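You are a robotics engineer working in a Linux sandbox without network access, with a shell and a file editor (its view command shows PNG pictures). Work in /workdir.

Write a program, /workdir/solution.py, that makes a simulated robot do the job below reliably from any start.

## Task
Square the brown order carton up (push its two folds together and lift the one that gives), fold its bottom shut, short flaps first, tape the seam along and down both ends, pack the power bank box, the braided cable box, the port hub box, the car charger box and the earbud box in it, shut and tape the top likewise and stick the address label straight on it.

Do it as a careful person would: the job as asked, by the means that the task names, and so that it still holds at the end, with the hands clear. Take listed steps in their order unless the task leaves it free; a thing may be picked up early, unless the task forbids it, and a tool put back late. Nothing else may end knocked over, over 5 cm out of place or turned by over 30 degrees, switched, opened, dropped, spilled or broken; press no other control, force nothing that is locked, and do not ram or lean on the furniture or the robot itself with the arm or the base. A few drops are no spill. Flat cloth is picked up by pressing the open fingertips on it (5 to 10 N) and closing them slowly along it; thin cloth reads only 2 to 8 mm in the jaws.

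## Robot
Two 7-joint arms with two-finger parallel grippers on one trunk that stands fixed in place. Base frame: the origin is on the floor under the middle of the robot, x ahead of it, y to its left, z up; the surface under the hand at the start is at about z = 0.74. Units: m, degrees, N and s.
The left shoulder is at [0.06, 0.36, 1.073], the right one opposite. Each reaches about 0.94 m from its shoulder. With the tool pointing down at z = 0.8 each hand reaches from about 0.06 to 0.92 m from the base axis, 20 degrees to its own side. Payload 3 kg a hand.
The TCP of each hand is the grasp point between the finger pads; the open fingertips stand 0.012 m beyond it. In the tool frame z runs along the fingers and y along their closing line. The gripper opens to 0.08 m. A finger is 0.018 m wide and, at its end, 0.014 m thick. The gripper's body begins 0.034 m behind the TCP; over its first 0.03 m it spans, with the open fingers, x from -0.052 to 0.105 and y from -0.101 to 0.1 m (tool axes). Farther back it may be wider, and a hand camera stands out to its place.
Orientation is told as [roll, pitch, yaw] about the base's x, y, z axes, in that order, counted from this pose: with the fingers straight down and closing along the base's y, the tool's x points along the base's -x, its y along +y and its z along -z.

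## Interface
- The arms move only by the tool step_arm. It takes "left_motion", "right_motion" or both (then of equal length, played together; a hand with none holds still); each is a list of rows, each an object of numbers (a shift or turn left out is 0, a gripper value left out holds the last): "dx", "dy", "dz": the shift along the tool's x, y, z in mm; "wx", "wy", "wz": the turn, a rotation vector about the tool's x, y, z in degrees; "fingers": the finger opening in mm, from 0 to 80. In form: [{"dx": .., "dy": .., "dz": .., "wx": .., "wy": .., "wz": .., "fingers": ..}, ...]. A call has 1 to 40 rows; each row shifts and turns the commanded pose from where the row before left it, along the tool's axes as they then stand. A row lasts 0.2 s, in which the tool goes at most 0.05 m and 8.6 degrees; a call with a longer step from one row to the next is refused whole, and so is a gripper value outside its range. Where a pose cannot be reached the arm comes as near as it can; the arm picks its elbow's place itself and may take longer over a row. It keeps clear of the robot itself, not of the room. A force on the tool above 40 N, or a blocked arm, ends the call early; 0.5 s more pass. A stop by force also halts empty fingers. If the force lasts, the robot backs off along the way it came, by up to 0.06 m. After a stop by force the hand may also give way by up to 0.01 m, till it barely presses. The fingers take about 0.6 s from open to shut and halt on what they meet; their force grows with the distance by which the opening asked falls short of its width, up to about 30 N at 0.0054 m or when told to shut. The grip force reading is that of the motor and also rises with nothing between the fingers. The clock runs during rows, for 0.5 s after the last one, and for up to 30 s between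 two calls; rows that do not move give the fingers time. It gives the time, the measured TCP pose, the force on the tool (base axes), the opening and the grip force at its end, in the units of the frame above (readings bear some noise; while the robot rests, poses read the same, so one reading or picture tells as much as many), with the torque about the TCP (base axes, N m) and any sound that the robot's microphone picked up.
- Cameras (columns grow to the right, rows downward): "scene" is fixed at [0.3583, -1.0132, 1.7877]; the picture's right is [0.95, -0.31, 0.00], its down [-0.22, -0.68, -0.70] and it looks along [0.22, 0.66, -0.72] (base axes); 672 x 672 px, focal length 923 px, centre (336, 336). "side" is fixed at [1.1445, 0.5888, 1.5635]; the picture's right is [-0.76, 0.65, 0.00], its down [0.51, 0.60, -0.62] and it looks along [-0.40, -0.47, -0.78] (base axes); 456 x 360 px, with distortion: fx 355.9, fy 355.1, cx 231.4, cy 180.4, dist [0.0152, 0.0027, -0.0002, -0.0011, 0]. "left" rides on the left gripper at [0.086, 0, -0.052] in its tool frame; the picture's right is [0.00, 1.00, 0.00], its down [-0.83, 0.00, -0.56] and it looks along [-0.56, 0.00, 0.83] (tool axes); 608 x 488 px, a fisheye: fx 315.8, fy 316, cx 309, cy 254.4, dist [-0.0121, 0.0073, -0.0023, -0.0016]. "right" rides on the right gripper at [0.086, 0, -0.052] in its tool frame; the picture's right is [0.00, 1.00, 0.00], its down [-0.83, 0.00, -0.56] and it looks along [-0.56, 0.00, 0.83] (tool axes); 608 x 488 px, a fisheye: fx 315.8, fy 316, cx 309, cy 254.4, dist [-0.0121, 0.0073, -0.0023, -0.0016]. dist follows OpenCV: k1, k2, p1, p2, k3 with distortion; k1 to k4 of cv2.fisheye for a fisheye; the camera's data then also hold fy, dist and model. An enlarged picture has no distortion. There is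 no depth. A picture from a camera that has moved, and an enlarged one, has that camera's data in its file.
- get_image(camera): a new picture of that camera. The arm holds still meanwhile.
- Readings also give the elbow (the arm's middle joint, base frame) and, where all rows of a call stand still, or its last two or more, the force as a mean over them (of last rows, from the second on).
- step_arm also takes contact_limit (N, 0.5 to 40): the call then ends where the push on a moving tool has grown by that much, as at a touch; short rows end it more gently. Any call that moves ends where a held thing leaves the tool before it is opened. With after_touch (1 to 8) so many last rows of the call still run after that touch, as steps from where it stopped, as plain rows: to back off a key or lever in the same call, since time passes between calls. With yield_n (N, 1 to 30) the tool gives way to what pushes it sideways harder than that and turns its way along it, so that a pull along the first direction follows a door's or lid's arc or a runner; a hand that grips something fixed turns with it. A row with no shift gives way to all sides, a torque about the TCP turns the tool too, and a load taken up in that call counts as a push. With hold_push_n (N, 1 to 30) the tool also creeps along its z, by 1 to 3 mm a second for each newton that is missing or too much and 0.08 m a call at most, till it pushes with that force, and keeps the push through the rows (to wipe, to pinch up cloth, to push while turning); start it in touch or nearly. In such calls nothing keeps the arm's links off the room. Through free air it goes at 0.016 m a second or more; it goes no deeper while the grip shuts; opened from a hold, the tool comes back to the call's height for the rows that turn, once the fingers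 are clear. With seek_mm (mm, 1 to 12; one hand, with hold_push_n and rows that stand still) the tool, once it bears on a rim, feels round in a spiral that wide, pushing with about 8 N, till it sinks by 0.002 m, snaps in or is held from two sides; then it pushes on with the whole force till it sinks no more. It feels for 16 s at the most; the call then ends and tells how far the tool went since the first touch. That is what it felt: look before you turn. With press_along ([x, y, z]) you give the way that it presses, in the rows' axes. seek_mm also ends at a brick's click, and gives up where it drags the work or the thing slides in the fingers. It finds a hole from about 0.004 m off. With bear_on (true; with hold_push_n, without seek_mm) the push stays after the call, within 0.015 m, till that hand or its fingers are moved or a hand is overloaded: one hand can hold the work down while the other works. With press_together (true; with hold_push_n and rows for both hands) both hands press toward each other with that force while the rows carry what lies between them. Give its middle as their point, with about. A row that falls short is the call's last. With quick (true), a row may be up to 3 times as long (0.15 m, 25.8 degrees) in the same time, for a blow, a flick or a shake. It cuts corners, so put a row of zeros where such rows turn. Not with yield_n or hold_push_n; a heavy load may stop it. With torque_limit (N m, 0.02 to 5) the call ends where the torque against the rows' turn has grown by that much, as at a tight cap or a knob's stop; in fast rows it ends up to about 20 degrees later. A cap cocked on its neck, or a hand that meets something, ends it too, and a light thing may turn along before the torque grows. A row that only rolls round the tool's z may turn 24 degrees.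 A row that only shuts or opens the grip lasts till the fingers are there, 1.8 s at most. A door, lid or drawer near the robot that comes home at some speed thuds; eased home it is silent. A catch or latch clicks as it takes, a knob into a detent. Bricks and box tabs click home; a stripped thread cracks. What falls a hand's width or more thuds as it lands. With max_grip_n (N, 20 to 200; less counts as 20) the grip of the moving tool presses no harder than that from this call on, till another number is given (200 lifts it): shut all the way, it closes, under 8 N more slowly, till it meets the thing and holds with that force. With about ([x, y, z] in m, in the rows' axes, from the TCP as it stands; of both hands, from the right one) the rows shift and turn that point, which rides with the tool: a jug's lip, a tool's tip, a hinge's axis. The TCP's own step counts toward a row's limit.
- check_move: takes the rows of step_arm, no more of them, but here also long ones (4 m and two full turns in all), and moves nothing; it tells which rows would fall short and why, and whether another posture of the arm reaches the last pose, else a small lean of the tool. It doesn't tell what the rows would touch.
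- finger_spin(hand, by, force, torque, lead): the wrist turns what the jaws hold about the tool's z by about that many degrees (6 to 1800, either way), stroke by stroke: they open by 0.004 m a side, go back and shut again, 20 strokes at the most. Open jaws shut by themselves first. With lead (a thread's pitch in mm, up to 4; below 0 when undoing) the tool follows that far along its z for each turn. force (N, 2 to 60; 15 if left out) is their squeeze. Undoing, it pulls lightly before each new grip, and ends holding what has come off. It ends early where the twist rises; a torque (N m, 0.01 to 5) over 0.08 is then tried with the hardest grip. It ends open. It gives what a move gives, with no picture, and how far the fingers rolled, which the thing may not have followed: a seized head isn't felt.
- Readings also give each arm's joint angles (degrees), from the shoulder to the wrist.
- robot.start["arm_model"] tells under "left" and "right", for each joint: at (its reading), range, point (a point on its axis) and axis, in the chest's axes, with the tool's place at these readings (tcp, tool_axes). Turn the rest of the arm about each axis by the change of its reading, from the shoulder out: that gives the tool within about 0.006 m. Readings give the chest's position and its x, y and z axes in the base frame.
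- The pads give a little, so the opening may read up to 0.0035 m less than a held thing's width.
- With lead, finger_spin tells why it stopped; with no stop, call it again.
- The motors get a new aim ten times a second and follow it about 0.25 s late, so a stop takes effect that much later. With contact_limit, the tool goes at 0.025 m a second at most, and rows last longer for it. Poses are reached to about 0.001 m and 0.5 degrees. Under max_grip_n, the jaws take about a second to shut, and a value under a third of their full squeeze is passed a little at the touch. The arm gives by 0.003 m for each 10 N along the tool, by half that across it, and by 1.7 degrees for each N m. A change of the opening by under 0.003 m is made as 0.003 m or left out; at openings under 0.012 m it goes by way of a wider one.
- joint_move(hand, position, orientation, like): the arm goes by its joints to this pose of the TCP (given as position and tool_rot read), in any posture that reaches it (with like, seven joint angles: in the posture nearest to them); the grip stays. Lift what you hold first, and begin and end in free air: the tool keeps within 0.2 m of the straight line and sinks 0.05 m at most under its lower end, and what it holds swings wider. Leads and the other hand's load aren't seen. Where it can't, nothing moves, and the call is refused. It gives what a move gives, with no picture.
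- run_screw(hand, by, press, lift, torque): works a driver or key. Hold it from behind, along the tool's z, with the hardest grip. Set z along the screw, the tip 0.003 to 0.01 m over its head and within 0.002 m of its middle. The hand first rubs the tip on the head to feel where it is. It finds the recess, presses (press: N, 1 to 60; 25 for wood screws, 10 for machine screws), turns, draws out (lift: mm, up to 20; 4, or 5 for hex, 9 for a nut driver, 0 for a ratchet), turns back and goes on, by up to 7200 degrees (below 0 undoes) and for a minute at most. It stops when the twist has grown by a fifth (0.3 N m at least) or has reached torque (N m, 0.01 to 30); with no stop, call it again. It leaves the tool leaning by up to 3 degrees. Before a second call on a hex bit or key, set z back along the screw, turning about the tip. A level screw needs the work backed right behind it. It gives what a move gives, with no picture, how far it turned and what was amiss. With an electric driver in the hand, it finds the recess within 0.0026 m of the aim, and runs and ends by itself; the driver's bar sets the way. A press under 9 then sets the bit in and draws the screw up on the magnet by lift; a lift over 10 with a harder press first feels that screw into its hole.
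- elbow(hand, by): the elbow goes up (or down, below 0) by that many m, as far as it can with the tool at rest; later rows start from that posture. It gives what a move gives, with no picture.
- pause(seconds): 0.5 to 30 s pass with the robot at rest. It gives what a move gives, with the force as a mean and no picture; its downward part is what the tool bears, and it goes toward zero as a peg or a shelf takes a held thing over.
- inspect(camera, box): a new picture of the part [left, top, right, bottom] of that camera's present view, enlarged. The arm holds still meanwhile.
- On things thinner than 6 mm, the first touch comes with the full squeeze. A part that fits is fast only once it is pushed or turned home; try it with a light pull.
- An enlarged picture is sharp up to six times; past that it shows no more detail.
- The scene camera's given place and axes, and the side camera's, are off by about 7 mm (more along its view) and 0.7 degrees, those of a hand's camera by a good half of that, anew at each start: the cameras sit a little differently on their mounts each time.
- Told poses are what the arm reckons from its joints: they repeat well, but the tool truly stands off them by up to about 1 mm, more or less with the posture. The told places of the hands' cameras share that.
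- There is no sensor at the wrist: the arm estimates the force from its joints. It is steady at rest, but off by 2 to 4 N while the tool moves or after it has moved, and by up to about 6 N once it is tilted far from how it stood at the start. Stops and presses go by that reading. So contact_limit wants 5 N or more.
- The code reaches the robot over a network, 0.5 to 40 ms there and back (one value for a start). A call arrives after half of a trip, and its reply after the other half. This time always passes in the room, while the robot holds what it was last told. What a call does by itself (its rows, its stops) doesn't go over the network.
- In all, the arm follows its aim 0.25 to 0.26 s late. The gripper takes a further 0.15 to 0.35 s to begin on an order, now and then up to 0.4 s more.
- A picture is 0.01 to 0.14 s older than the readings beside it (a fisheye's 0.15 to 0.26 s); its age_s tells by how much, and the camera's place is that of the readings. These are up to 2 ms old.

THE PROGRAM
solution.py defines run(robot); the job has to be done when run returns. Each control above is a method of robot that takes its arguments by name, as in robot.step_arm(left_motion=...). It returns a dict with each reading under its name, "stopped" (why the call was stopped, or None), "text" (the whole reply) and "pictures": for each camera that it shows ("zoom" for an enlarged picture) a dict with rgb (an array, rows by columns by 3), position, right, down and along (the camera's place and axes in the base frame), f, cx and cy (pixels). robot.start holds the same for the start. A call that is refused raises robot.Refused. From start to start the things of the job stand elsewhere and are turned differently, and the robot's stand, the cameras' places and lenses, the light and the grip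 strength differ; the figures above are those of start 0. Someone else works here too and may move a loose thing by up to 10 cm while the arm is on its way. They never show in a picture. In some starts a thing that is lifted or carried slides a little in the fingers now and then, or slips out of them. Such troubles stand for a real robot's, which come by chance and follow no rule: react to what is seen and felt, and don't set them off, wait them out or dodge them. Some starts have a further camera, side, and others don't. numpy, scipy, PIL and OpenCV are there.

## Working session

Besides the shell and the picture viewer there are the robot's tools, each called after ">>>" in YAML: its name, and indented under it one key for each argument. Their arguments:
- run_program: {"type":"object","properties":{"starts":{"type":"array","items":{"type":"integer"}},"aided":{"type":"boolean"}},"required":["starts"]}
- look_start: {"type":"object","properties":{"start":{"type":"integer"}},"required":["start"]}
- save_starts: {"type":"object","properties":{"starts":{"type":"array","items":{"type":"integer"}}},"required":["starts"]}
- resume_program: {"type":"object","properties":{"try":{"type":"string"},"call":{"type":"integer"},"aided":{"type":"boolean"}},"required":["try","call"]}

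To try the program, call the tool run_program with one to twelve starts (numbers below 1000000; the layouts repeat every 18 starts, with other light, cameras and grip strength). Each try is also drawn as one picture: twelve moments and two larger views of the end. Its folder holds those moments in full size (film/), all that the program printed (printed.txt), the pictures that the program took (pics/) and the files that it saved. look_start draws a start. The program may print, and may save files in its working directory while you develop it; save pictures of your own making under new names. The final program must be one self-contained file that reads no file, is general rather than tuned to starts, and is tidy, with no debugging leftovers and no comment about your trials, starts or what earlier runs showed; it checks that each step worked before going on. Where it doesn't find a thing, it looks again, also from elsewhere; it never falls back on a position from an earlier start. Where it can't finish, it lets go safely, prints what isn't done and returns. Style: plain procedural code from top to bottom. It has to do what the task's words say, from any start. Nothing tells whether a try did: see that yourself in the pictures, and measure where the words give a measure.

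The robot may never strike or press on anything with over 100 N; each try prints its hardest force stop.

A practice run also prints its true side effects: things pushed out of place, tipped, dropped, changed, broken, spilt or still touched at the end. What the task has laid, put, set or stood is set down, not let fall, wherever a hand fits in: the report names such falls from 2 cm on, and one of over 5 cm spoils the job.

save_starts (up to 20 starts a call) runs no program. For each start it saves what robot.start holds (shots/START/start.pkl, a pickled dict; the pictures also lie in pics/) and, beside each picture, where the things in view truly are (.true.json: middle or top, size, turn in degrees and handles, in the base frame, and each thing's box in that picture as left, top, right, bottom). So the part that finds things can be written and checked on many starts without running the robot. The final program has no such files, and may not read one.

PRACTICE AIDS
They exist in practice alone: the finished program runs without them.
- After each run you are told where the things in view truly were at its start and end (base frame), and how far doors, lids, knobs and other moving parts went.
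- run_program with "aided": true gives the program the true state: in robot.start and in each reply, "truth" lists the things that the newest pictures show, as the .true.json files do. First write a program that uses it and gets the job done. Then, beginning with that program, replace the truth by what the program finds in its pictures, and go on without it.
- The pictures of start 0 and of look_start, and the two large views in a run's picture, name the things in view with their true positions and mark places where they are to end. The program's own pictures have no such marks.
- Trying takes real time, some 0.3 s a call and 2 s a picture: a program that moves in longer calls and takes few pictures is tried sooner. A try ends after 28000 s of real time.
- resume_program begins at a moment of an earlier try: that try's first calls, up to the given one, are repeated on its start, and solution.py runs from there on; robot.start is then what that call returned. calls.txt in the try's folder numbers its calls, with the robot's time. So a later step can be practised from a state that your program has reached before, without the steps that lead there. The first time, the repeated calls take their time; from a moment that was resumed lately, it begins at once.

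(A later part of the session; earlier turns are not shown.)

```bash
cd /workdir && cat src/b_vision.py
```

```text
# ---------------------------------------------------------------- seeing

# Hues as the logarithms of red and of blue over green, counted from the table's grey.
HUES = {"brown": (0.22, -0.29), "yellow": (0.22, -0.86), "green": (-0.15, -0.82), "red": (0.75, -0.13),
        "blue": (-0.36, 0.17), "orange": (0.42, -0.65)}
# The outline of the black pad of an open finger, in the axes of the hand's camera.
PAD = np.array([[0.0512, 0.0310, 0.0945], [0.0417, 0.0326, 0.0982], [0.0381, 0.0405, 0.0961], [0.0387, 0.0454, 0.0937],
                [0.0407, 0.0539, 0.0889], [0.0476, 0.0526, 0.0863], [0.0554, 0.0433, 0.0870]])


def look(*hands):
    """Pictures from the hands' cameras, with the cameras' places and colours corrected."""
    call("pause", seconds=0.5)
    return [prepare(hand, call("get_image", camera=hand)["pictures"][hand]) for hand in hands]


def prepare(hand, picture):
    light = np.log(cv2.GaussianBlur(picture["rgb"].astype(np.float32), (0, 0), 0.8) + 6) - state["grey"][hand]
    axes = np.column_stack([picture["right"], picture["down"], picture["along"]])
    return remounted(dict(picture, hand=hand, light=np.float32(light), axes=axes), state["mount"][hand])


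def remounted(view, mount):
    """The view of a camera that sits off by this shift and turn, in its own axes."""
    return dict(view, position=view["position"] + view["axes"] @ mount[:3],
                axes=view["axes"] @ Rotation.from_rotvec(mount[3:]).as_matrix())


def project(view, points):
    """Where points of the base frame lie in a fisheye picture."""
    seen = (points - view["position"]) @ view["axes"]
    aside = np.linalg.norm(seen[..., :2], axis=-1) + 1e-9
    angle = np.minimum(np.arctan2(aside, seen[..., 2]), 1.3)
    bent = angle * np.polyval([*view["dist"][::-1], 1], angle ** 2)
    return seen[..., :2] * (bent / aside)[..., None] * [view["f"], view["fy"]] + [view["cx"] - 0.5, view["cy"] - 0.5]


def in_view(view, pixels):
    """Which pixels show the room rather than the lens's rim or the hand's own body."""
    height, width = view["rgb"].shape[:2]
    x, y = pixels[..., 0], pixels[..., 1]
    inside = (x > 3) & (x < width - 4) & (y > 3) & (y < height - 70)
    return inside & (np.hypot(x - view["cx"], y - view["cy"]) < 0.52 * width)


def sample(image, pixels):
    pixels = pixels.astype(np.float32)
    return cv2.remap(image, pixels[..., 0], pixels[..., 1], cv2.INTER_LINEAR, borderMode=cv2.BORDER_REPLICATE)


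def likeness(view, colour):
    """For each pixel, how much it has this colour: about 1 on such a thing and 0 on the table."""
    light = view["light"]
    hue = light[..., ::2] - light[..., 1:2]
    if colour == "black":
        return -light.mean(-1) / 1.2
    if colour == "white":
        return np.clip(light.min(-1), -0.4, 1) / 0.5
    axis = np.float32(HUES[colour]) / np.dot(HUES[colour], HUES[colour])
    return np.clip(np.minimum(hue @ axis, 1) - np.abs(hue @ (axis[::-1] * np.float32([1, -1]))), 0, 1)


def outline(faces, count):
    """So many points along each edge of each face."""
    parts = (np.arange(count)[:, None] + 0.5) / count
    return [(face[:, None] + parts * (np.roll(face, -1, 0) - face)[:, None]) for face in faces]


def find_edges(view, score, faces, count, reach):
    """Search across a model's silhouette for the picture's edges.

    Gives the silhouette's points (as indices), their outward normals, the edges' pixels and which edges were found.
    """
    rims = [project(view, rim) for rim in outline(faces, count)]
    mask = np.zeros(score.shape, np.float32)
    for face, rim in zip(faces, rims):
        ring = np.concatenate([project(view, face)[:, None], rim], 1).reshape(-1, 2)
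        cv2.fillPoly(mask, [np.int32(ring * 16)], 1.0, shift=4)
    pixels = np.concatenate(rims).reshape(-1, 2)
    normals = np.gradient(np.concatenate(rims), axis=1).reshape(-1, 2)[:, ::-1] * [1, -1]
    normals /= np.linalg.norm(normals, axis=1, keepdims=True) + 1e-9
    sides = sample(mask, pixels[:, None] + np.array([[-2.5], [2.5]]) * normals[:, None])
    normals *= np.sign(sides[:, :1] - sides[:, 1:])
    chosen = np.flatnonzero((np.abs(sides[:, 0] - sides[:, 1]) > 0.9) & in_view(view, pixels))
    pixels, normals = pixels[chosen], normals[chosen]
    if not len(chosen):
        return chosen, normals, pixels, np.zeros(0, bool)
    offsets = np.arange(-reach - 2, reach + 2.1, 0.5)
    profile = sample(score, pixels[:, None] + offsets[:, None] * normals[:, None])
    drop, offsets = profile[:, :-8] - profile[:, 8:], offsets[4:-4]
    best = np.argmax(drop * (1 - 0.4 * np.abs(offsets) / reach), 1)
    weight = np.maximum(drop, 0) ** 2 * (np.abs(offsets - offsets[best][:, None]) < 2.6) + 1e-9
    edges = pixels + normals * (weight @ offsets / weight.sum(1))[:, None]
    return chosen, normals, edges, drop[np.arange(len(best)), best] > 0.25


def fit(scene, guess, spread, count=12, reaches=(24, 16, 10, 6, 4, 4)):
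    """Adjust a scene's values until its silhouettes lie on the edges of coloured things.

    scene gives a list of (view, colour, faces) for values, and spread tells how far each may be off its guess.
    Gives the values and the share of the silhouettes that fits.
    """
    guess, spread = np.array(guess, float), np.array(spread, float)
    scores, values = [likeness(view, colour) for view, colour, _ in scene(guess)], guess
    for reach in reaches:
        marks = [find_edges(view, score, faces, count, reach) for (view, _, faces), score in zip(scene(values), scores)]

        def misfit(change):
            gaps = [change]
            for (view, _, faces), (chosen, normals, edges, found) in zip(scene(guess + change * spread), marks):
                points = np.concatenate(outline(faces, count)).reshape(-1, 3)[chosen]
                gaps.append(((project(view, points) - edges) * normals).sum(1)[found])
            return np.concatenate(gaps)

        result = least_squares(misfit, (values - guess) / spread, loss="cauchy", f_scale=reach / 5, max_nfev=8)
        values = guess + result.x * spread
    fitting = np.sum(np.abs(result.fun[len(values):]) < 1.8)
    return values, fitting / max(sum(len(mark[0]) for mark in marks), 2 * count)


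def fit_thing(views, colour, model, guess, spread=(0.02, 0.02, 10), **options):
    return fit(lambda values: [(view, colour, model(values)) for view in views], guess, spread, **options)


def table_grid(z, cell):
    x, y = np.meshgrid(np.arange(0.44, 1.08, cell), np.arange(-0.68, 0.68, cell))
    return np.stack([x, y, np.full_like(x, z)], -1)


def spot(views, colour, model, headings, cell=0.004):
    """The flat poses at which a model, seen from above, best matches the table's map of a colour."""
    grid = table_grid(max(face[:, 2].max() for face in model(BASE)), cell)
    pixels = [project(view, grid) for view in views]
    seen = [in_view(view, p) for view, p in zip(views, pixels)]
    chart = sum(sample(likeness(view, colour), p) * s for view, p, s in zip(views, pixels, seen))
    chart = np.float32(chart / np.maximum(sum(seen), 1))
    half = int(max(np.hypot(*face[:, :2].T).max() for face in model(BASE)) / cell) + 5
    matches = []
    for heading in headings:
        shape = np.zeros((2 * half + 1,) * 2, np.float32)
        for face in model((0, 0, heading)):
            cv2.fillPoly(shape, [np.int32((face[:, :2] / cell + half) * 16)], 1.0, shift=4)
        ring = cv2.dilate(shape, np.ones((7, 7))) - shape
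        matches.append(cv2.filter2D(chart, -1, shape / shape.sum() - ring / ring.sum()))
    best, poses = np.max(matches, 0), []
    for _ in range(4):
        row, column = np.unravel_index(best.argmax(), best.shape)
        if best[row, column] > 0.25:
            poses.append(np.array([*grid[row, column, :2], headings[np.argmax([m[row, column] for m in matches])]]))
        best[np.linalg.norm(grid - grid[row, column], axis=-1) < 0.05] = 0
    return poses


def locate(views, colour, model, headings=range(-90, 90, 6), count=12):
    """The flat pose of the thing that best fits a model, or None."""
    fits = [fit_thing(views, colour, model, pose, count=count, reaches=(14, 8, 5, 3))
            for pose in spot(views, colour, model, headings)]
    state["fits"] = fits
    pose, share = max(fits, key=lambda result: result[1], default=(None, 0))
    return pose if share > 0.6 else None


def prism(pose, corners, low, high):
    """The faces of an upright prism over corners (u, w) of a pose."""
    foot = np.array([at(pose, u, w, low) for u, w in corners])
    top = foot + (high - low) * UP
    return [top] + [np.array([foot[k - 1], foot[k], top[k], top[k - 1]]) for k in range(len(corners)) if high > low]


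def oblong(length, width, shift=0.0):
    return np.array([[1, 1], [-1, 1], [-1, -1], [1, -1]]) * [length / 2, width / 2] + [shift, 0]


def measure_grey(view):
    """The light that the bare table sends: the commonest hue on it that is not the carton's brown."""
    pixels = project(view, table_grid(TABLE, 0.01)[8:-8, 12:-8])
    light = sample(view["light"], pixels)[in_view(view, pixels)]
    warmth = light[:, 0] - light[:, 2]
    grey = np.percentile(warmth, 20)
    for _ in range(3):
        table = np.abs(warmth - grey) < 0.12
        grey = np.median(warmth[table])
    return np.median(light[table], 0)


def measure_mounts(views, flat):
    """Find how the cameras sit, from how they see their own fingers and, from several sides, the flat carton."""
    def scene(values):
        sightings, carton = [], flat_faces(values[:3], values[3:5])
        for view in views:
            true = remounted(view, values[5:11] if view["hand"] == "left" else values[11:])
            pads = [view["position"] + PAD * [side, 1, 1] @ view["axes"].T for side in (1, -1)]
            sightings += [(true, "brown", carton), (true, "black", pads)]
        return sightings

    spread = [0.02, 0.02, 10, 0.004, 0.004] + [0.008, 0.008, 0.016, 0.012, 0.012, 0.012] * 2
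    values, share = fit(scene, [*flat] + [0] * 14, spread, count=10)
    state["fits"] = values
    return {"left": values[5:11], "right": values[11:]}, share


def flat_faces(flat, excess=(0, 0)):
    return prism(flat, oblong(LENGTH + WIDTH + excess[0], 2 * FLAP + DEPTH + excess[1], WIDTH / 2), TABLE, TABLE + 0.007)


def lying_faces(values):
    """The tube that lies on a long wall at a flat pose, opened to an angle."""
    half, lean, height = LENGTH / 2 + 0.002, WIDTH * cos(values[3]), WIDTH * sin(values[3]) + 2 * BOARD
    ring = [(-half, TABLE), (half, TABLE), (half + lean, TABLE + height), (lean - half, TABLE + height)]
    ends = [[at(values, u, side * (DEPTH / 2 + FLAP), z) for u, z in ring] for side in (1, -1)]
    return [np.array([ends[0][k - 1], ends[0][k], ends[1][k], ends[1][k - 1]]) for k in range(4)]


def standing_faces(values, rim):
    """The carton at a flat pose, with the angle of its corners and those of its far, left, near and right flaps."""
    half, side = LENGTH / 2 + 0.002, (WIDTH / 2 + 0.002) * np.array([cos(values[3]), sin(values[3])])
    corners = [(half, 0) - side, (half, 0) + side, (-half, 0) + side, (-half, 0) - side]
    faces = prism(values, corners, TABLE, rim)
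    for k, angle in enumerate(values[4:]):
        first, second = faces[0][k], faces[0][(k + 1) % 4]
        along = unit(second - first)
        flap = FLAP * (cos(angle) * UP + sin(angle) * np.cross(UP, along))
        first, second = first + 0.004 * along, second - 0.004 * along
        faces.append(np.array([first, second, second + flap, first + flap]))
    return faces


def gun_faces(gun, g=(0.125, 0.022, -0.0495, 0.754, 0.784, 0.082, 0.03, 0.038, 0.794)):
    """The gun's red parts: its handle and the hub of its roll."""
    hub = [(g[5] + g[7] * cos(angle), g[6] + g[7] * sin(angle)) for angle in range(0, 360, 30)]
    return prism(gun, oblong(g[0], g[1], g[2]), g[3], g[4]) + prism(gun, hub, g[8], g[8])


def label_faces(label, level=TABLE + 0.075):
    return prism(label, oblong(0.114, 0.076), level, level)
```

```bash
cd /workdir && cat src/c_carton.py
```

```text
# ---------------------------------------------------------------- opening the carton

def fold_targets(flat, spread, press, shift=0.0, roll=0.0, lean=0.0):
    """Both hands' targets on the two folds of the lying tube, opened to the angle spread."""
    pivot = np.array([LENGTH / 2 + shift, TABLE + BOARD])
    low = pivot + LENGTH * np.array([-cos(roll), sin(roll)])
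    high = pivot + WIDTH * np.array([cos(spread - roll), sin(spread - roll)])
    push = (press - 0.004 * sin(spread / 2)) * unit(high - low) * [1, roll > 0]
    low, high = low + push, high - push
    axes = down(flat, (-1, 0), (-lean, 0))
    left = at(flat, low[0], 0, low[1]) + axes @ [0.009, 0, -0.0098]
    right = at(flat, high[0] + 0.009, 0, high[1] + 0.0035)
    return (left, axes), (right, down(flat, (1, 0)))


def open_tube(flat):
    """Push the two folds together, lift the right one and work the creases well past square."""
    left = at(flat, -LENGTH / 2 - 0.013, 0, TABLE + 0.0135), down(flat, (-1, 0)), 60
    right = at(flat, LENGTH / 2 + WIDTH + 0.013, 0, TABLE + 0.0135), down(flat, (1, 0)), 60
    move([above(left, 0.1), above(left, 0.02)], [above(right, 0.1), above(right, 0.02)])
    move(left, right, step=0.01)
    lifting = [(2, 0.017), (6, 0.017), (12, 0.012), (20, 0.007), (30, 0.005), (40, 0.004)]
    move_both([fold_targets(flat, *point) for point in lifting], step=0.006)
    working = [(42, 0.004, 0.08), (55, 0.004, 0.1, 3, 20), (70, 0.004, 0.1, 8, 30), (90, 0.004, 0.1, 16, 40),
               (110, 0.004, 0.1, 25, 50), (120, 0.004, 0.1, 30, 52), (130, 0.004, 0.1, 34, 54),
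               (120, 0.002, 0.1, 30, 52), (110, 0.002, 0.1, 25, 50), (90, 0.002, 0.1, 14, 40),
               (70, 0.002, 0.1, 5, 28), (60, 0.002, 0.1, 2, 20), (48, -0.005, 0.1, 1, 15)]
    move_both([fold_targets(flat, *point) for point in working], step=0.012, angle=3)
    left, right = state["aim"]["left"][0], state["aim"]["right"][0]
    move([(left + way(flat, -0.01, 0, 0.06), None), (at(flat, -0.08, -0.14, 1.03), down(flat, (-1, 0)))],
         [(right + way(flat, 0.02, 0, 0.03), None), (np.array([0.62, -0.38, 1.05]), down(flat, (1, 0)))])
    return shifted(flat, 0.1, 0)


def stand_tube(lying, spread):
    """Pinch the upper bottom flap of the lying tube and stand the tube on its top flaps."""
    level = down(lying, (-1, 0), (0, -90))
    pinch = at(lying, WIDTH * cos(spread) - 0.06, -0.119, TABLE + 0.0056 + WIDTH * sin(spread))
    before = pinch + way(lying, 0, -0.07)
    move(left=[(before + way(lying, -0.06, 0, 0.1), down(lying, (-1, 0), (0, -45)), 50), (before, level)])
    move(left=(pinch, level), step=0.02)
    fingers(left=0)
    place = np.array([0.675, 0.0, -50.0])
    ahead = np.array([0, 0, -90.0])
    move(left=[raised("left", 0.03), (np.array([0.61, 0.0, 0.99]), down(ahead, (-1, 0), (0, -90))),
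               (np.array([0.68, 0.05, 1.09]), down(ahead, (-1, 0), (0, -45))),
               (np.array([0.72, 0.08, 1.08]), down(ahead, (-1, 0))),
               (at(place, -0.06, 0.092, 1.04), down(place, (-1, 0))),
               (at(place, -0.06, 0.092, 1.003), None)], step=0.02, angle=5)
    return place


def square_tube(place, spread):
    """With a long flap in each hand, shear the standing tube until it rests square."""
    def targets(pose, angle, z):
        offset = -WIDTH * cos(angle)
        back = max(0.0, offset) / 2
        return ((at(pose, -0.06 - back, 0.092, z), down(pose, (-1, 0))),
                (at(pose, 0.09 + offset - back, 0.092 - 0.184 * sin(angle), z), down(pose, (1, 0), (20, 0))))

    right = targets(place, spread, 1.004)[1]
    move(right=above(right, 0.07, 60))
    move(right=right, step=0.02)
    fingers(right=0)
    move_both([targets(place, angle, 1.01) for angle in np.linspace(spread, 133, 6)], step=0.015)
    call("pause", seconds=30)
    path = [targets(place, angle, 1.01) for angle in (120, 105, 90)]
    path += [targets(place + (WORK - place) * part, 90, 1.01) for part in (0.25, 0.5, 0.75, 1)]
    move_both(path + [targets(WORK, 90, 1.002)], step=0.015)
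    fingers(left=30, right=30)
    move(raised("left", 0.06), raised("right", 0.06))


# ---------------------------------------------------------------- folding the flaps

def flap_point(carton, rim, side, angle, reach, along):
    """A point of a flap and the flap's outward normal.

    side is the flap's outward direction (u, w), angle counts from upright toward shut,
    reach is the distance from the crease and along the shift along the crease.
    """
    out = way(carton, *side)
    crease = at(carton, side[0] * LENGTH / 2 + abs(side[1]) * along, side[1] * WIDTH / 2 + abs(side[0]) * along, rim)
    return crease + reach * (UP * cos(angle) - out * sin(angle)), out * cos(angle) + UP * sin(angle)


def on_flap(carton, rim, side, angle, reach, axes, along=0.0):
    """The target that puts the shut fingertips on the outside of a flap."""
    point, normal = flap_point(carton, rim, side, angle, reach, along)
    clear = 0.004 + 0.009 * abs(normal @ axes[:, 0]) + 0.014 * abs(normal @ axes[:, 1])
    return point + clear * normal - TIP * axes[:, 2], axes


def astride_flap(carton, rim, side, angle, reach, axes, jaws, along=0.0):
    """The target that has a flap between the open jaws, with the inner fingertip on its inside."""
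    point, _ = flap_point(carton, rim, side, angle, reach, along)
    outward = axes[:, 1] * np.sign(axes[:, 1] @ way(carton, *side))
    return point - TIP * axes[:, 2] + outward * jaws / 2000, axes, jaws


def splay(targets):
    """Bend two facing flaps outward at once, so that the carton stays where it is."""
    start = targets(12, 0.065, 8, 70)
    move(above(start[0], 0.05), above(start[1], 0.05))
    move(*start, step=0.02)
    bend = [(0, 0.065, 8, 60), (-15, 0.065, 5), (-30, 0.065, 0), (-45, 0.065, -5), (-60, 0.065, -10), (-75, 0.065, -10)]
    move_both([targets(*point) for point in bend], step=0.01)
    call("pause", seconds=3)
    move_both([targets(*point) for point in ((-50, 0.065, -5), (-25, 0.075, 0), (-15, 0.115, 0))], step=0.02)


def splay_long_flaps(carton, rim):
    def targets(angle, reach, lean, jaws=50):
        return [astride_flap(carton, rim + 0.003, (0, side), angle, reach,
                             down(carton, (-side, 0), (0, side * lean)), jaws) for side in (1, -1)]

    splay(targets)


def splay_near_flap(carton, rim):
    """Bend the near short flap out of the forearms' way; the far one is only sprung against it."""
    def targets(angle, reach, lean, jaws=50):
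        return (astride_flap(carton, rim - 0.002, (-1, 0), angle, reach, down(carton, (0, 1), (-lean, 0)), jaws),
                astride_flap(carton, rim - 0.002, (1, 0), max(angle, -33), reach, down(carton, (0, -1), (-15, -15)),
                             jaws, -0.02))

    splay(targets)


def crease_short_flaps(carton, rim, outward):
    """Fold both short flaps in at once and well past level, so that they rest half shut."""
    def targets(angle, reach, part):
        left = down(carton, (0, -1), (-21 * part, 15 * part))
        right = down(carton, (0, -1), (16 * part - 10, -6))
        return (on_flap(carton, rim - 0.005, (-1, 0), angle, reach, left, 0.015),
                on_flap(carton, rim - 0.005, (1, 0), angle, reach, right, 0.015))

    start = targets(outward, 0.074, 0)
    move(above(start[0], 0.04, 0), above(start[1], 0.04, 0))
    folding = [(outward, 0.074, 0), (0, 0.074, 0), (15, 0.072, 0.3), (30, 0.065, 0.6), (45, 0.058, 0.9), (60, 0.05, 1),
               (75, 0.044, 1), (90, 0.043, 1), (111, 0.043, 1)]
    move_both([targets(*point) for point in folding], step=0.008)
    call("pause", seconds=10)
    move_both([targets(*point) for point in ((80, 0.046, 1), (50, 0.055, 1), (25, 0.09, 0.6))], step=0.02)
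    move(left=(at(carton, -0.04, 0.02, rim + 0.11), down(carton, (0, -1))),
         right=(at(carton, 0.1, -0.24, rim + 0.12), down(carton, (0, -1))))


def fold_long_flaps(carton, rim):
    """Hold the short flaps down with the left hand and fold the long ones over them."""
    holding = turn(way(carton, 1, 0), -35) @ turn(way(carton, 0, 1), -16) @ down(carton, (0, -1))

    def front(angle, reach=0.07, lean=58):
        return on_flap(carton, rim, (0, -1), angle, reach, down(carton, (0, -1), (0, -lean)), 0.01)

    def back(angle, reach=0.07, lean=55):
        return on_flap(carton, rim, (0, 1), angle, reach, down(carton, (0, -1), (0, lean)), -0.01)

    start = front(-55)
    aside = start[0] + way(carton, 0, -0.03)
    move(left=(at(carton, 0.028, 0.015, rim + 0.08), holding, 80), right=(aside + 0.06 * UP, start[1], 0))
    move(left=(at(carton, 0.028, 0.015, rim - 0.002), None), right=(aside, None), step=0.01)
    move(right=[front(angle) for angle in (-55, -35, -20, -5, 10, 25, 40, 55, 66)], step=0.008)
    move(left=(state["aim"]["left"][0] + way(carton, 0, 0.02, 0.09), None), step=0.02)
    start = back(-55)
    aside = start[0] + way(carton, 0, 0.03)
    move(right=[front(angle) for angle in (80, 90, 96)], step=0.005)
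    move(left=[(aside + 0.08 * UP, start[1], 0), (aside, None)], step=0.03)
    move(left=[back(angle) for angle in (-55, -35, -15, 5, 25, 45, 65, 80, 93)], step=0.008)
    call("pause", seconds=10)
    move([back(60), back(35, 0.09, 45), (at(carton, -0.06, 0.06, rim + 0.12), down(carton, (-1, -1), (-10, 15)))],
         [front(60), front(35, 0.09, 45), (at(carton, 0.05, -0.22, rim + 0.13), down(carton, (0, -1)))], step=0.02)


def hold_shut(carton, rim):
    """Press both long flaps down with the two fingers of the left hand."""
    holding = at(carton, -0.09, 0, rim + 0.013), down(carton, (-1, 0), (-20, 0)), 80
    move(left=above(holding, 0.09))
    move(left=above(holding, 0.012), step=0.01)
    press("left", -UP, 9, 0.025)


# ---------------------------------------------------------------- taping

# The gun's axes: u toward its nose, v across in its plane, and through it from the roll's open side.
GUN_ROLLER = np.array([0.185, 0.037, 0.018])  # from the grip on the handle
GUN_GRIP = turn([0, 1, 0], -15) @ np.diag([-1.0, -1.0, 1.0])  # the tool's axes in the gun's
ROLLER_RADIUS = 0.0125
WALL = LENGTH / 2 + 0.004 + ROLLER_RADIUS  # the roller's place when it touches an end


def gun_lying(gun):
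    """The target for the grip on the gun that lies with its handle at this flat pose."""
    axes = np.column_stack([way(gun, 1, 0), way(gun, 0, -1), -UP])
    return at(gun, 0, 0, TABLE + 0.041), axes @ GUN_GRIP


def gun_at(carton, u, z, pitch, twist=0.0):
    """The target that puts the roller at (u, z) over the seam; at pitch 40 the handle is upright.

    With twist the hand turns on by that angle, so that the jaws spring the roller against a wall.
    """
    nose = way(carton, cos(50 + pitch), 0, -sin(50 + pitch))
    through = way(carton, 0, 1)
    axes = np.column_stack([nose, np.cross(through, nose), through])
    return at(carton, u, 0, z) - axes @ state["roller"], turn(through, twist) @ axes @ GUN_GRIP


def take_gun(gun):
    grip = gun_lying(gun)
    move(right=above(grip, 0.12, 45))
    move(right=grip, step=0.02)
    fingers(right=0)
    state["roller"] = GUN_ROLLER.copy()
    move(right=raised("right", 0.2), step=0.03)


def gun_route():
    """Places between the gun's rest and the carton's far end."""
    return [(np.array([0.66, -0.38, 1.08]), down((0, 0, 0), (-1, -1))),
            (np.array([0.70, -0.28, 1.14]), down((0, 0, 0), (-1, 0.4), (-15, -25)))]


def roll(carton, *points, step=0.006):
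    """Lead the roller through points (u, z, pitch[, twist]), turning the gun about the roller."""
    path = []
    for point in points:
        start, end = state["rolled"], np.array([*point, 0.0][:4])
        count = int(np.abs(end - start)[2:].max() // 6) + 1
        path += [gun_at(carton, *(start + (end - start) * (k + 1) / count)) for k in range(count)]
        state["rolled"] = end
    move(right=path, step=step, angle=3)


def tape_far_end(carton, top):
    """Start the tape low on the far end and roll it up to the edge."""
    twist = np.clip(10 + 2 * (26 - state["reading"]["right_gripper_force"]), 9, 19)
    for more in (0, 3, 6):
        roll(carton, (WALL + 0.015, top - 0.066, 70), step=0.02)
        settle("right")
        heard("rip")
        roll(carton, (WALL, top - 0.066, 70), (WALL, top - 0.064, 70, twist + more))
        roll(carton, (WALL, top - 0.04, 70, twist + more + 3), step=0.003)
        if heard("rip"):
            roll(carton, (WALL, top, 70, twist + more + 8), step=0.003)
            roll(carton, (WALL, top, 70))
            return
        roll(carton, (WALL, top - 0.04, 70), (WALL + 0.015, top - 0.04, 70))
    raise Failed("the tape did not take on the carton's end")


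def tape_top(carton, top):
    """Feel for the top with the roller and lay the tape along the seam."""
    edge, level = LENGTH / 2 - 0.004, top + ROLLER_RADIUS
    roll(carton, (WALL + 0.004, level + 0.016, 58), (edge, level + 0.018, 45))
    state["roller"][0] += 0.018 - press("right", -UP, 7, 0.035)
    roll(carton, (0.07, level - 0.005, 45), step=0.008)
    anchor = at(carton, -0.03, 0.082, top + 0.012), down(carton, (0, 1), (0, 35)), 80
    move(left=[raised("left", 0.03), (at(carton, -0.09, 0.1, top + 0.07), down(carton, (-1, 1), (-15, 20))),
               above(anchor, 0.02), above(anchor, 0.007)], step=0.02)
    press("left", -UP, 17, 0.025)
    heard("rip")
    roll(carton, (-0.04, level - 0.005, 42), (-0.11, level - 0.005, 27), (-LENGTH / 2, level - 0.005, 22), step=0.008)
    if not heard("rip"):
        raise Failed("the tape did not run along the seam")


def tape_near_end(carton, top):
    """Roll the tape down the near end and tip the gun until its blade cuts."""
    roll(carton, (-WALL - 0.004, top + 0.009, 10), (-WALL - 0.005, top - 0.004, -10), (-WALL - 0.004, top - 0.015, -42))
    wall, low = -WALL - 0.004 + press("right", way(carton, 1, 0), 6, 0.025), top - 0.055
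    heard("rip")
    roll(carton, (wall + 0.006, top - 0.018, -42), (wall + 0.008, low, -42), step=0.003)
    if not heard("rip"):
        raise Failed("the tape did not run down the carton's end")
    roll(carton, (wall - 0.003, low, -42), (wall - 0.003, low, -12), step=0.012)
    wall += press("right", way(carton, 1, 0), 3, 0.03) - 0.003
    for count, pitch in enumerate(np.arange(-8, 15, 2.5)):
        roll(carton, (wall + 0.006 + 0.001 * count, low, pitch))
        if heard("snap"):
            break
    else:
        raise Failed("the tape was not cut")
    roll(carton, (wall - 0.02, low, pitch - 8), (wall - 0.035, top + 0.06, -5), step=0.02)


def put_gun_back(gun):
    rest = gun_lying(gun)
    move(right=above(rest, 0.2), step=0.03, angle=6)
    move(right=above(rest, 0.035), step=0.03)
    settle("right")
    move(right=above(rest, 0.001), step=0.006)
    fingers(right=45)
    move(right=raised("right", 0.15))


def tape_seam(carton, rim):
    """Roll tape up the far end, along the seam and down the near end, and cut it."""
    top = rim + 0.004
    state["rolled"] = np.array([WALL + 0.03, top + 0.02, 55, 0])
    move(right=gun_route() + [gun_at(carton, *state["rolled"])], step=0.03, angle=6)
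    tape_far_end(carton, top)
    tape_top(carton, top)
    tape_near_end(carton, top)
    move(left=[raised("left", 0.05), (np.array([0.55, 0.36, 1.1]), down((0, 0, 0), (-1, 0)))])
    roll(carton, (-0.05, 1.0, 25), (0.08, 1.0, 45), step=0.03)
    move(right=gun_route()[::-1], step=0.03, angle=6)
```

```bash
cd /workdir && cat src/d_pack.py; cat dev/tail.py; cat dev/e1.py
```

```text
# ---------------------------------------------------------------- turning the carton over

def clamp_targets(carton, z, over, lean, squeeze):
    """Both hands' targets on the long walls of the carton, turned over by this angle between them."""
    pair = []
    for side in (1, -1):
        out = way(carton, 0, side)
        axes = turn(way(carton, 0, 1), over) @ down(carton, (0, side), (0, side * lean))
        clear = WIDTH / 2 + BOARD - squeeze + 0.009 * abs(out @ axes[:, 0])
        pair.append((at(carton, 0, 0, z) + clear * out - TIP * axes[:, 2], axes, 80))
    return pair


def turn_over(carton):
    """Take the carton between both hands, turn it over and set it down on its taped bottom."""
    low, squeeze = RIM_ON_FLAPS - DEPTH + 0.022, 0.006
    start = clamp_targets(carton, low, 0, 45, -0.02)
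    move(above(start[0], 0.16), above(start[1], 0.16))
    move(*start, step=0.03)
    settle()
    move(*clamp_targets(carton, low, 0, 45, squeeze), step=0.005)
    near = np.array([0.62, 0.0, -15.0])
    path = [(carton, low + 0.03, 0, 45), (near, 0.96, 0, 60), (near, 0.96, 0, 75)]
    path += [(near, 0.96, over, 90) for over in range(0, 181, 20)]
    path += [(near, 0.96, 180, 105), (PACK, 0.86, 180, 114)]
    move_both([clamp_targets(*point, squeeze) for point in path], step=0.015, angle=6)
    move(*clamp_targets(PACK, RIM_ON_BOTTOM - 0.023, 180, 114, squeeze), step=0.005)
    move(*clamp_targets(PACK, RIM_ON_BOTTOM - 0.023, 180, 114, -0.03), step=0.01)
    move([raised("left", 0.12), (at(PACK, 0, 0.22, 1.02), down(PACK, (-1, 0))), home("left")],
         [raised("right", 0.12), (at(PACK, 0, -0.22, 1.02), down(PACK, (-1, 0))), home("right")])


# ---------------------------------------------------------------- packing

FLOOR = TABLE + 0.007  # the inside of the bottom
ROOM = 0.024  # inside the carton the hand can go this far from the middle toward an end
CARRY = 0.99
HUB_SPOT = np.array([0.86, -0.185])  # here the hand has room between the carton and the feeder


def lean_to_reach(hand, position, heading):
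    """The least lean of the wrist against the heading with which the hand gets to this position."""
    for lean in range(15, 40, 5):
        if in_reach(hand, position, down((0, 0, heading), (1, 0), (-lean, 0))):
            return lean
    return 40


def drag_box(box, height, goal):
    """Slide a box along the table under the right hand's shut fingertips."""
    start = at(box, 0, 0, TABLE + height)
    lean = lean_to_reach("right", start, 0)
    axes = down(BASE, (0, -1), (-lean, 10))
    touch = start - TIP * axes[:, 2] + 0.014 * sin(lean) * UP + [0.014, 0, 0.002], axes, 0
    move(right=[(np.array([0.75, -0.25, CARRY]), axes, 0), above(touch, 0.07), above(touch, 0.008)])
    press("right", -UP, 6, 0.02)
    move(right=(state["aim"]["right"][0] + [*(goal - box[:2]), 0], None), step=0.008)
    move(right=[raised("right", 0.03), (np.array([0.78, -0.25, 0.95]), None)])


def take_box(hand, box, size):
    """Grip a box across its width and lift it; tell the lean of the wrist and the height of the grip."""
    height = max(0.018, size[2] - 0.011)
    lean = lean_to_reach(hand, at(box, 0, 0, TABLE + 0.08), box[2])
    grip = at(box, 0, 0, TABLE + height), down(box, (1, 0), (-lean, 0)), size[1] * 1000 + 18
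    clear = np.array([min(box[0], 0.78), box[1] + np.sign(box[1]) * 0.05, 0.92])
    move_one(hand, [(clear + 0.07 * UP, *grip[1:]), (clear, None), above(grip, 0.05)])
    settle(hand)
    move_one(hand, grip, step=0.012)
    fingers(**{hand: 0})
    move_one(hand, [raised(hand, 0.06), (clear, None), (clear + 0.07 * UP, None)], step=0.025)
    return lean, height


def inside(hand, carton, u, z, lean):
    """The target inside the carton for a hand that closes along the carton's length."""
    side = 1 if hand == "left" else -1
    w = side * (0.063 * sin(lean) - 0.0265 * cos(lean))
    return at(carton, u, w, z), down(carton, (0, side), (0, -side * lean))


def lay_box(hand, carton, u, level, size, lean, height):
    """Set the held box down on what lies at this level, and let go."""
    z = level + height
    move_one(hand, [inside(hand, carton, u, CARRY, lean), inside(hand, carton, u, max(z + 0.03, 0.83), lean)], step=0.025)
    settle(hand)
    move_one(hand, inside(hand, carton, u, z + 0.01, lean), step=0.005, touch=8) or \
        move_one(hand, inside(hand, carton, u, z - 0.008, lean), step=0.002, touch=6)
    log('   gap',tool(hand)[0][2]-z)
    move_one(hand, (None, None, size[1] * 1000 + 12))
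    call("pause", seconds=0.5)
    move_one(hand, raised(hand, 0.035), step=0.02)


def push_box(hand, carton, end, face, top, lean):
    """Get behind the box just laid and push it with the back of a finger until its side is at face."""
    z, jaws = top + 0.002, np.clip(face - ROOM - 0.014, 0, 0.04)
    move_one(hand, (*inside(hand, carton, -end * ROOM, z + 0.025, lean), 0))
    call("pause", seconds=0.5)
    move_one(hand, inside(hand, carton, -end * ROOM, z, lean), step=0.008)
    move_one(hand, inside(hand, carton, end * (face - jaws - 0.014), z, lean), step=0.008)
    move_one(hand, [(None, None, mm) for mm in np.linspace(0, jaws * 2000, 6)])
    call("pause", seconds=0.5)
    move_one(hand, inside(hand, carton, 0, z + 0.02, lean), step=0.02)


def backstop(carton):
    """The right hand's target with a finger behind the carton's near end."""
    axes = down(carton, (0, -1), (0, -60))
    return at(carton, -LENGTH / 2 - 0.06, -WIDTH / 2 + 0.008, TABLE + 0.05) - TIP * axes[:, 2], axes, 80


def leave_carton(hand, carton, lean):
    move_one(hand, [inside(hand, carton, 0, CARRY, lean), home(hand)])


def slide_carton(carton):
    """Take the carton by its two short flaps and slide it to the place of work."""
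    def targets(pose, z, out):
        return ((at(pose, -LENGTH / 2 - 0.002 - out, 0.02, z), down(pose, (0, 1), (0, 0))),
                (at(pose, LENGTH / 2 + 0.002 + out / 2, -0.04, z), down(pose, (0, -1), (0, -22))))

    z = RIM_ON_BOTTOM + 0.066
    start = targets(carton, z, 0.027)
    move(above(start[0], 0.07, 80), above(start[1], 0.07, 80))
    move(above(start[0], -0.015), start[1], step=0.02)
    move(*targets(carton, z, 0), step=0.01)
    fingers(left=0, right=0)
    move_both([targets(carton + (WORK - carton) * part, z + 0.002, 0) for part in (0.25, 0.5, 0.75, 1)], step=0.01)
    fingers(left=60, right=30)
    move(raised("left", 0.07), raised("right", 0.07))

# ================= dev
import os, sys, time, json, pickle
np.set_printoptions(precision=4,suppress=True,linewidth=200)
_log=open('log.txt','a',buffering=1)
def log(*a): print(*a,file=_log)
def truth():
    t=state.get('truth') or []
    if isinstance(t,dict): t=t.get('things',t)
    return {x['name']:x for x in t}
def ang():
    T=truth(); o={}
    for n,t in T.items():
        if 'now' in t: o[n.split()[3][0]+n.split()[4][0].upper()]=round(t['now'])
    c=T.get('brown order carton inside')
    return ' '.join(f'{k}={v}' for k,v in sorted(o.items()) if v and k not in('bW','rW'))+(f" I={c['top']} y{c['yaw']}" if c else '')
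_call=call
def call(name,**k):
    r=_call(name,**k); state['n']=state.get('n',0)+1
    if 'truth' in r: state['truth']=r['truth']
    if 'left_position' in r and name not in('get_image','inspect'):
        f=sys._getframe(1)
        while f.f_code.co_name in('move','move_both','move_one','fingers','call'): f=f.f_back
        hs=[h for h in HANDS if h+'_motion' in k or k.get('hand')==h]
        s=f"#{state['n']} {f.f_code.co_name[:10]}:{f.f_lineno} t{r['t']:.0f} "
        for h in HANDS:
            F=r[h+'_ft_force']
            if h in hs or np.linalg.norm(F)>6:
                s+=f"{h[0].upper()}({F[0]:.0f},{F[1]:.0f},{F[2]:.0f})w{r[h+'_width']*1000:.0f} "
                if state.get('q') and h in hs: s+=f"{np.round(r[h+'_position'],3)} q{[int(x) for x in r[h+'_joint angles']]} "
        ex=[l for l in r['text'].split('\n') if not l.startswith(('left_','right_','t:','chest')) and 'joints allow' not in l]
        log(s+ang(),*( [str(ex)[:300]] if ex else []))
    return r
_move=move
def move(left=None,right=None,**k):
    r=_move(left,right,**k)
    if state.get('d'):
        for h,p in zip(HANDS,(left,right)):
            if p is not None:
                P,R=tool(h); a=state['aim'][h]
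                log('     d',h[0],np.round((P-a[0])*1000,1),np.round(np.degrees(Rotation.from_matrix(R@a[1].T).as_rotvec()),1))
    return r
def pic(c): return call('get_image',camera=c)['pictures'][c]
def zoomat(c,P,half=.1):
    sys.path.insert(0,'/workdir/dev'); import cam
    k=state.setdefault('cams',{}).get(c)
    if c in HANDS or k is None: k=pic(c)
    state['cams'][c]=k
    u,v=cam.project(k,P); d=k['f']*half/np.linalg.norm(np.array(P)-k['position']); H,W=k['rgb'].shape[:2]
    return call('inspect',camera=c,box=[int(max(0,u-d)),int(max(0,v-d)),int(min(W,u+d)),int(min(H,v+d))])
def T(name):
    for c in('scene','side','left','right'):
        pic(c)
        if name in truth(): return truth()[name]
    raise Failed('no truth '+name)
def t_carton():
    t=T('brown order carton inside'); c=np.array([*t['top'][:2],wrap(t['yaw']+30,180)-30]); log('  carton',c,ang()); return c
def t_gun():
    move(right=(np.array([.64,-.42,1.0]),down((0,0,0),(0,-1)),45))
    for c in('right','scene','side'):
        pic(c); t=truth().get('red tape gun')
        if t: break
    t=t or state.get('gun'); log('gun',t); state['gun']=t
    return shifted([*t['centre'][:2],t['yaw']],-.0442,-.0172)
def first_half(robot):
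    begin(robot); state['gun']=truth().get('red tape gun')
    t=truth()['brown order carton']; flat=np.array([*t['centre'][:2],t['yaw']])
    lying=open_tube(flat); a=t_spread()
    t=truth().get('brown order carton back wall')
    if t: lying=shifted([*t['centre'][:2],lying[2]],-WIDTH*cos(a),0)
    place=stand_tube(lying,a); a=t_spread()
    square_tube(place,a); rim=RIM_ON_FLAPS
    splay_long_flaps(t_carton(),rim)
    crease_short_flaps(t_carton(),rim,-10)
    fold_long_flaps(t_carton(),rim)
    shut_and_tape(rim)
def shut_and_tape(rim):
    t_carton=globals()['t_carton'] if rim>.9 else t_pack
    g=t_gun(); c=t_carton(); hold_shut(c,rim)
    take_gun(g); tape_seam(t_carton(),rim); log(state['roller']); put_gun_back(g)
def t_spread():
    for c in('scene','side','left','right'):
        pic(c)
        for n in('left wall','right wall','back wall'):
            t=truth().get('brown order carton '+n)
            if t: return 180-t['now'] if n=='back wall' else t['now']
def begin(robot,n=0):
    state.update(robot=robot,reading=robot.start,truth=robot.start.get('truth'),n=n); state['aim']={h:tool(h) for h in HANDS}
def run(robot):
    try: main(robot)
    except Failed as e: log('FAILED',e); pic('scene')
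def t_box(name):
    t=T(name+' box'); return np.array([*t['centre'][:2],wrap(t['yaw'],180)]),t['size']
def t_pack():
    for c in('scene','side','left','right'):
        pic(c); t=truth().get('brown order carton')
        if t: c=shifted([*t['centre'][:2],wrap(t['yaw']+15,180)-15],-.002,.091); log('  carton',c,ang()); return c
def where(*names):
    pic('scene'); t=truth()
    log('   ',[(n,np.round(local(state['c'],t[n+' box']['centre']),3).tolist(),t[n+' box']['yaw'],t[n+' box']['tilt']) for n in('power bank','braided cable','port hub','car charger','earbud') if n+' box' in t])
def pack_all(first=0):
    c=state['c']=t_pack()
    for name,hand,u,level,end,face in(('power bank','left',-ROOM,0,-1,.071),('braided cable','left',ROOM,0,1,.078),('port hub','right',ROOM,0,1,.027),('car charger','left',-.018,-.002,0,0),('earbud','left',-.013,.034,0,0))[first:]:
        b,size=t_box(name)
        if hand=='right': drag_box(b,size[2],HUB_SPOT); b,size=t_box(name); log(b)
        lean,height=take_box(hand,b,size)
        lay_box(hand,c,u,FLOOR+level,size,lean,height)
        if end<0:
            stop=backstop(c); aside=(stop[0]+way(c,-.02,-.08,.04),*stop[1:])
            move(right=[above(aside,.08),aside]); move(right=stop,step=.02)
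        if end: push_box(hand,c,end,face,FLOOR+size[2],lean)
        if end<0: move(right=[aside,above(aside,.08),home('right')])
        pic(hand); t=truth(); log([(n,t[n].get('centre'),t[n].get('tilt'),t[n].get('yaw')) for n in(name+' box','brown order carton') if n in t])
        leave_carton(hand,c,lean); c=state['c']=t_pack()
def main(robot):
    begin(robot); state['q']=1
    state['mount']={h:np.zeros(6) for h in HANDS}; state['grey']={h:np.zeros(3) for h in HANDS}
    H=lambda s:(np.array([.62,.28*s,1.16]),down(BASE,(-.3,s),(0,15*s)),80)
    move(H(1),H(-1)); look(*HANDS)
    t=truth()['brown order carton']; c=shifted([*t['centre'][:2],t['yaw']],.09,0); c[2]=0
    for cam_,p in(((-1,0),(-.1,.16,1.04)),((0,1),(0,.16,1.04)),((1,0.2),(.08,.16,1.04))):
        move(*[(at(c,p[0],s*p[1],p[2]),down(c,(cam_[0],s*cam_[1]))) for s in(1,-1)]); look(*HANDS)
    move(H(1),H(-1))
    for h,s in zip(HANDS,(1,-1)):
        e=Rotation.from_matrix(H(s)[1]@TOOL_DOWN).as_euler('xyz',degrees=True)
        call('joint_move',hand=h,position=H(s)[0].tolist(),orientation=e.tolist(),like=[0,0,0,105,0,70,72*s])
    settle()
    move(right=(np.array([.66,-.44,.95]),down(BASE,(0,-1)),80)); look('right'); log(truth().get('red tape gun'))
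    move(right=(np.array([.66,-.40,.95]),down(BASE,(-1,0)),80)); look('right'); log(truth().get('red tape gun'))
    move(right=(np.array([.66,-.34,.95]),down(BASE,(1,0)),80) if 0 else (np.array([.70,-.44,.97]),down(BASE,(0,-1),(-20,0)),80)); look('right'); log(truth().get('red tape gun'),truth().get('address label'))
    move(right=(np.array([.70,-.40,.97]),down(BASE,(1,0)),80)); look('right'); log(truth().get('red tape gun'),truth().get('address label'))
```

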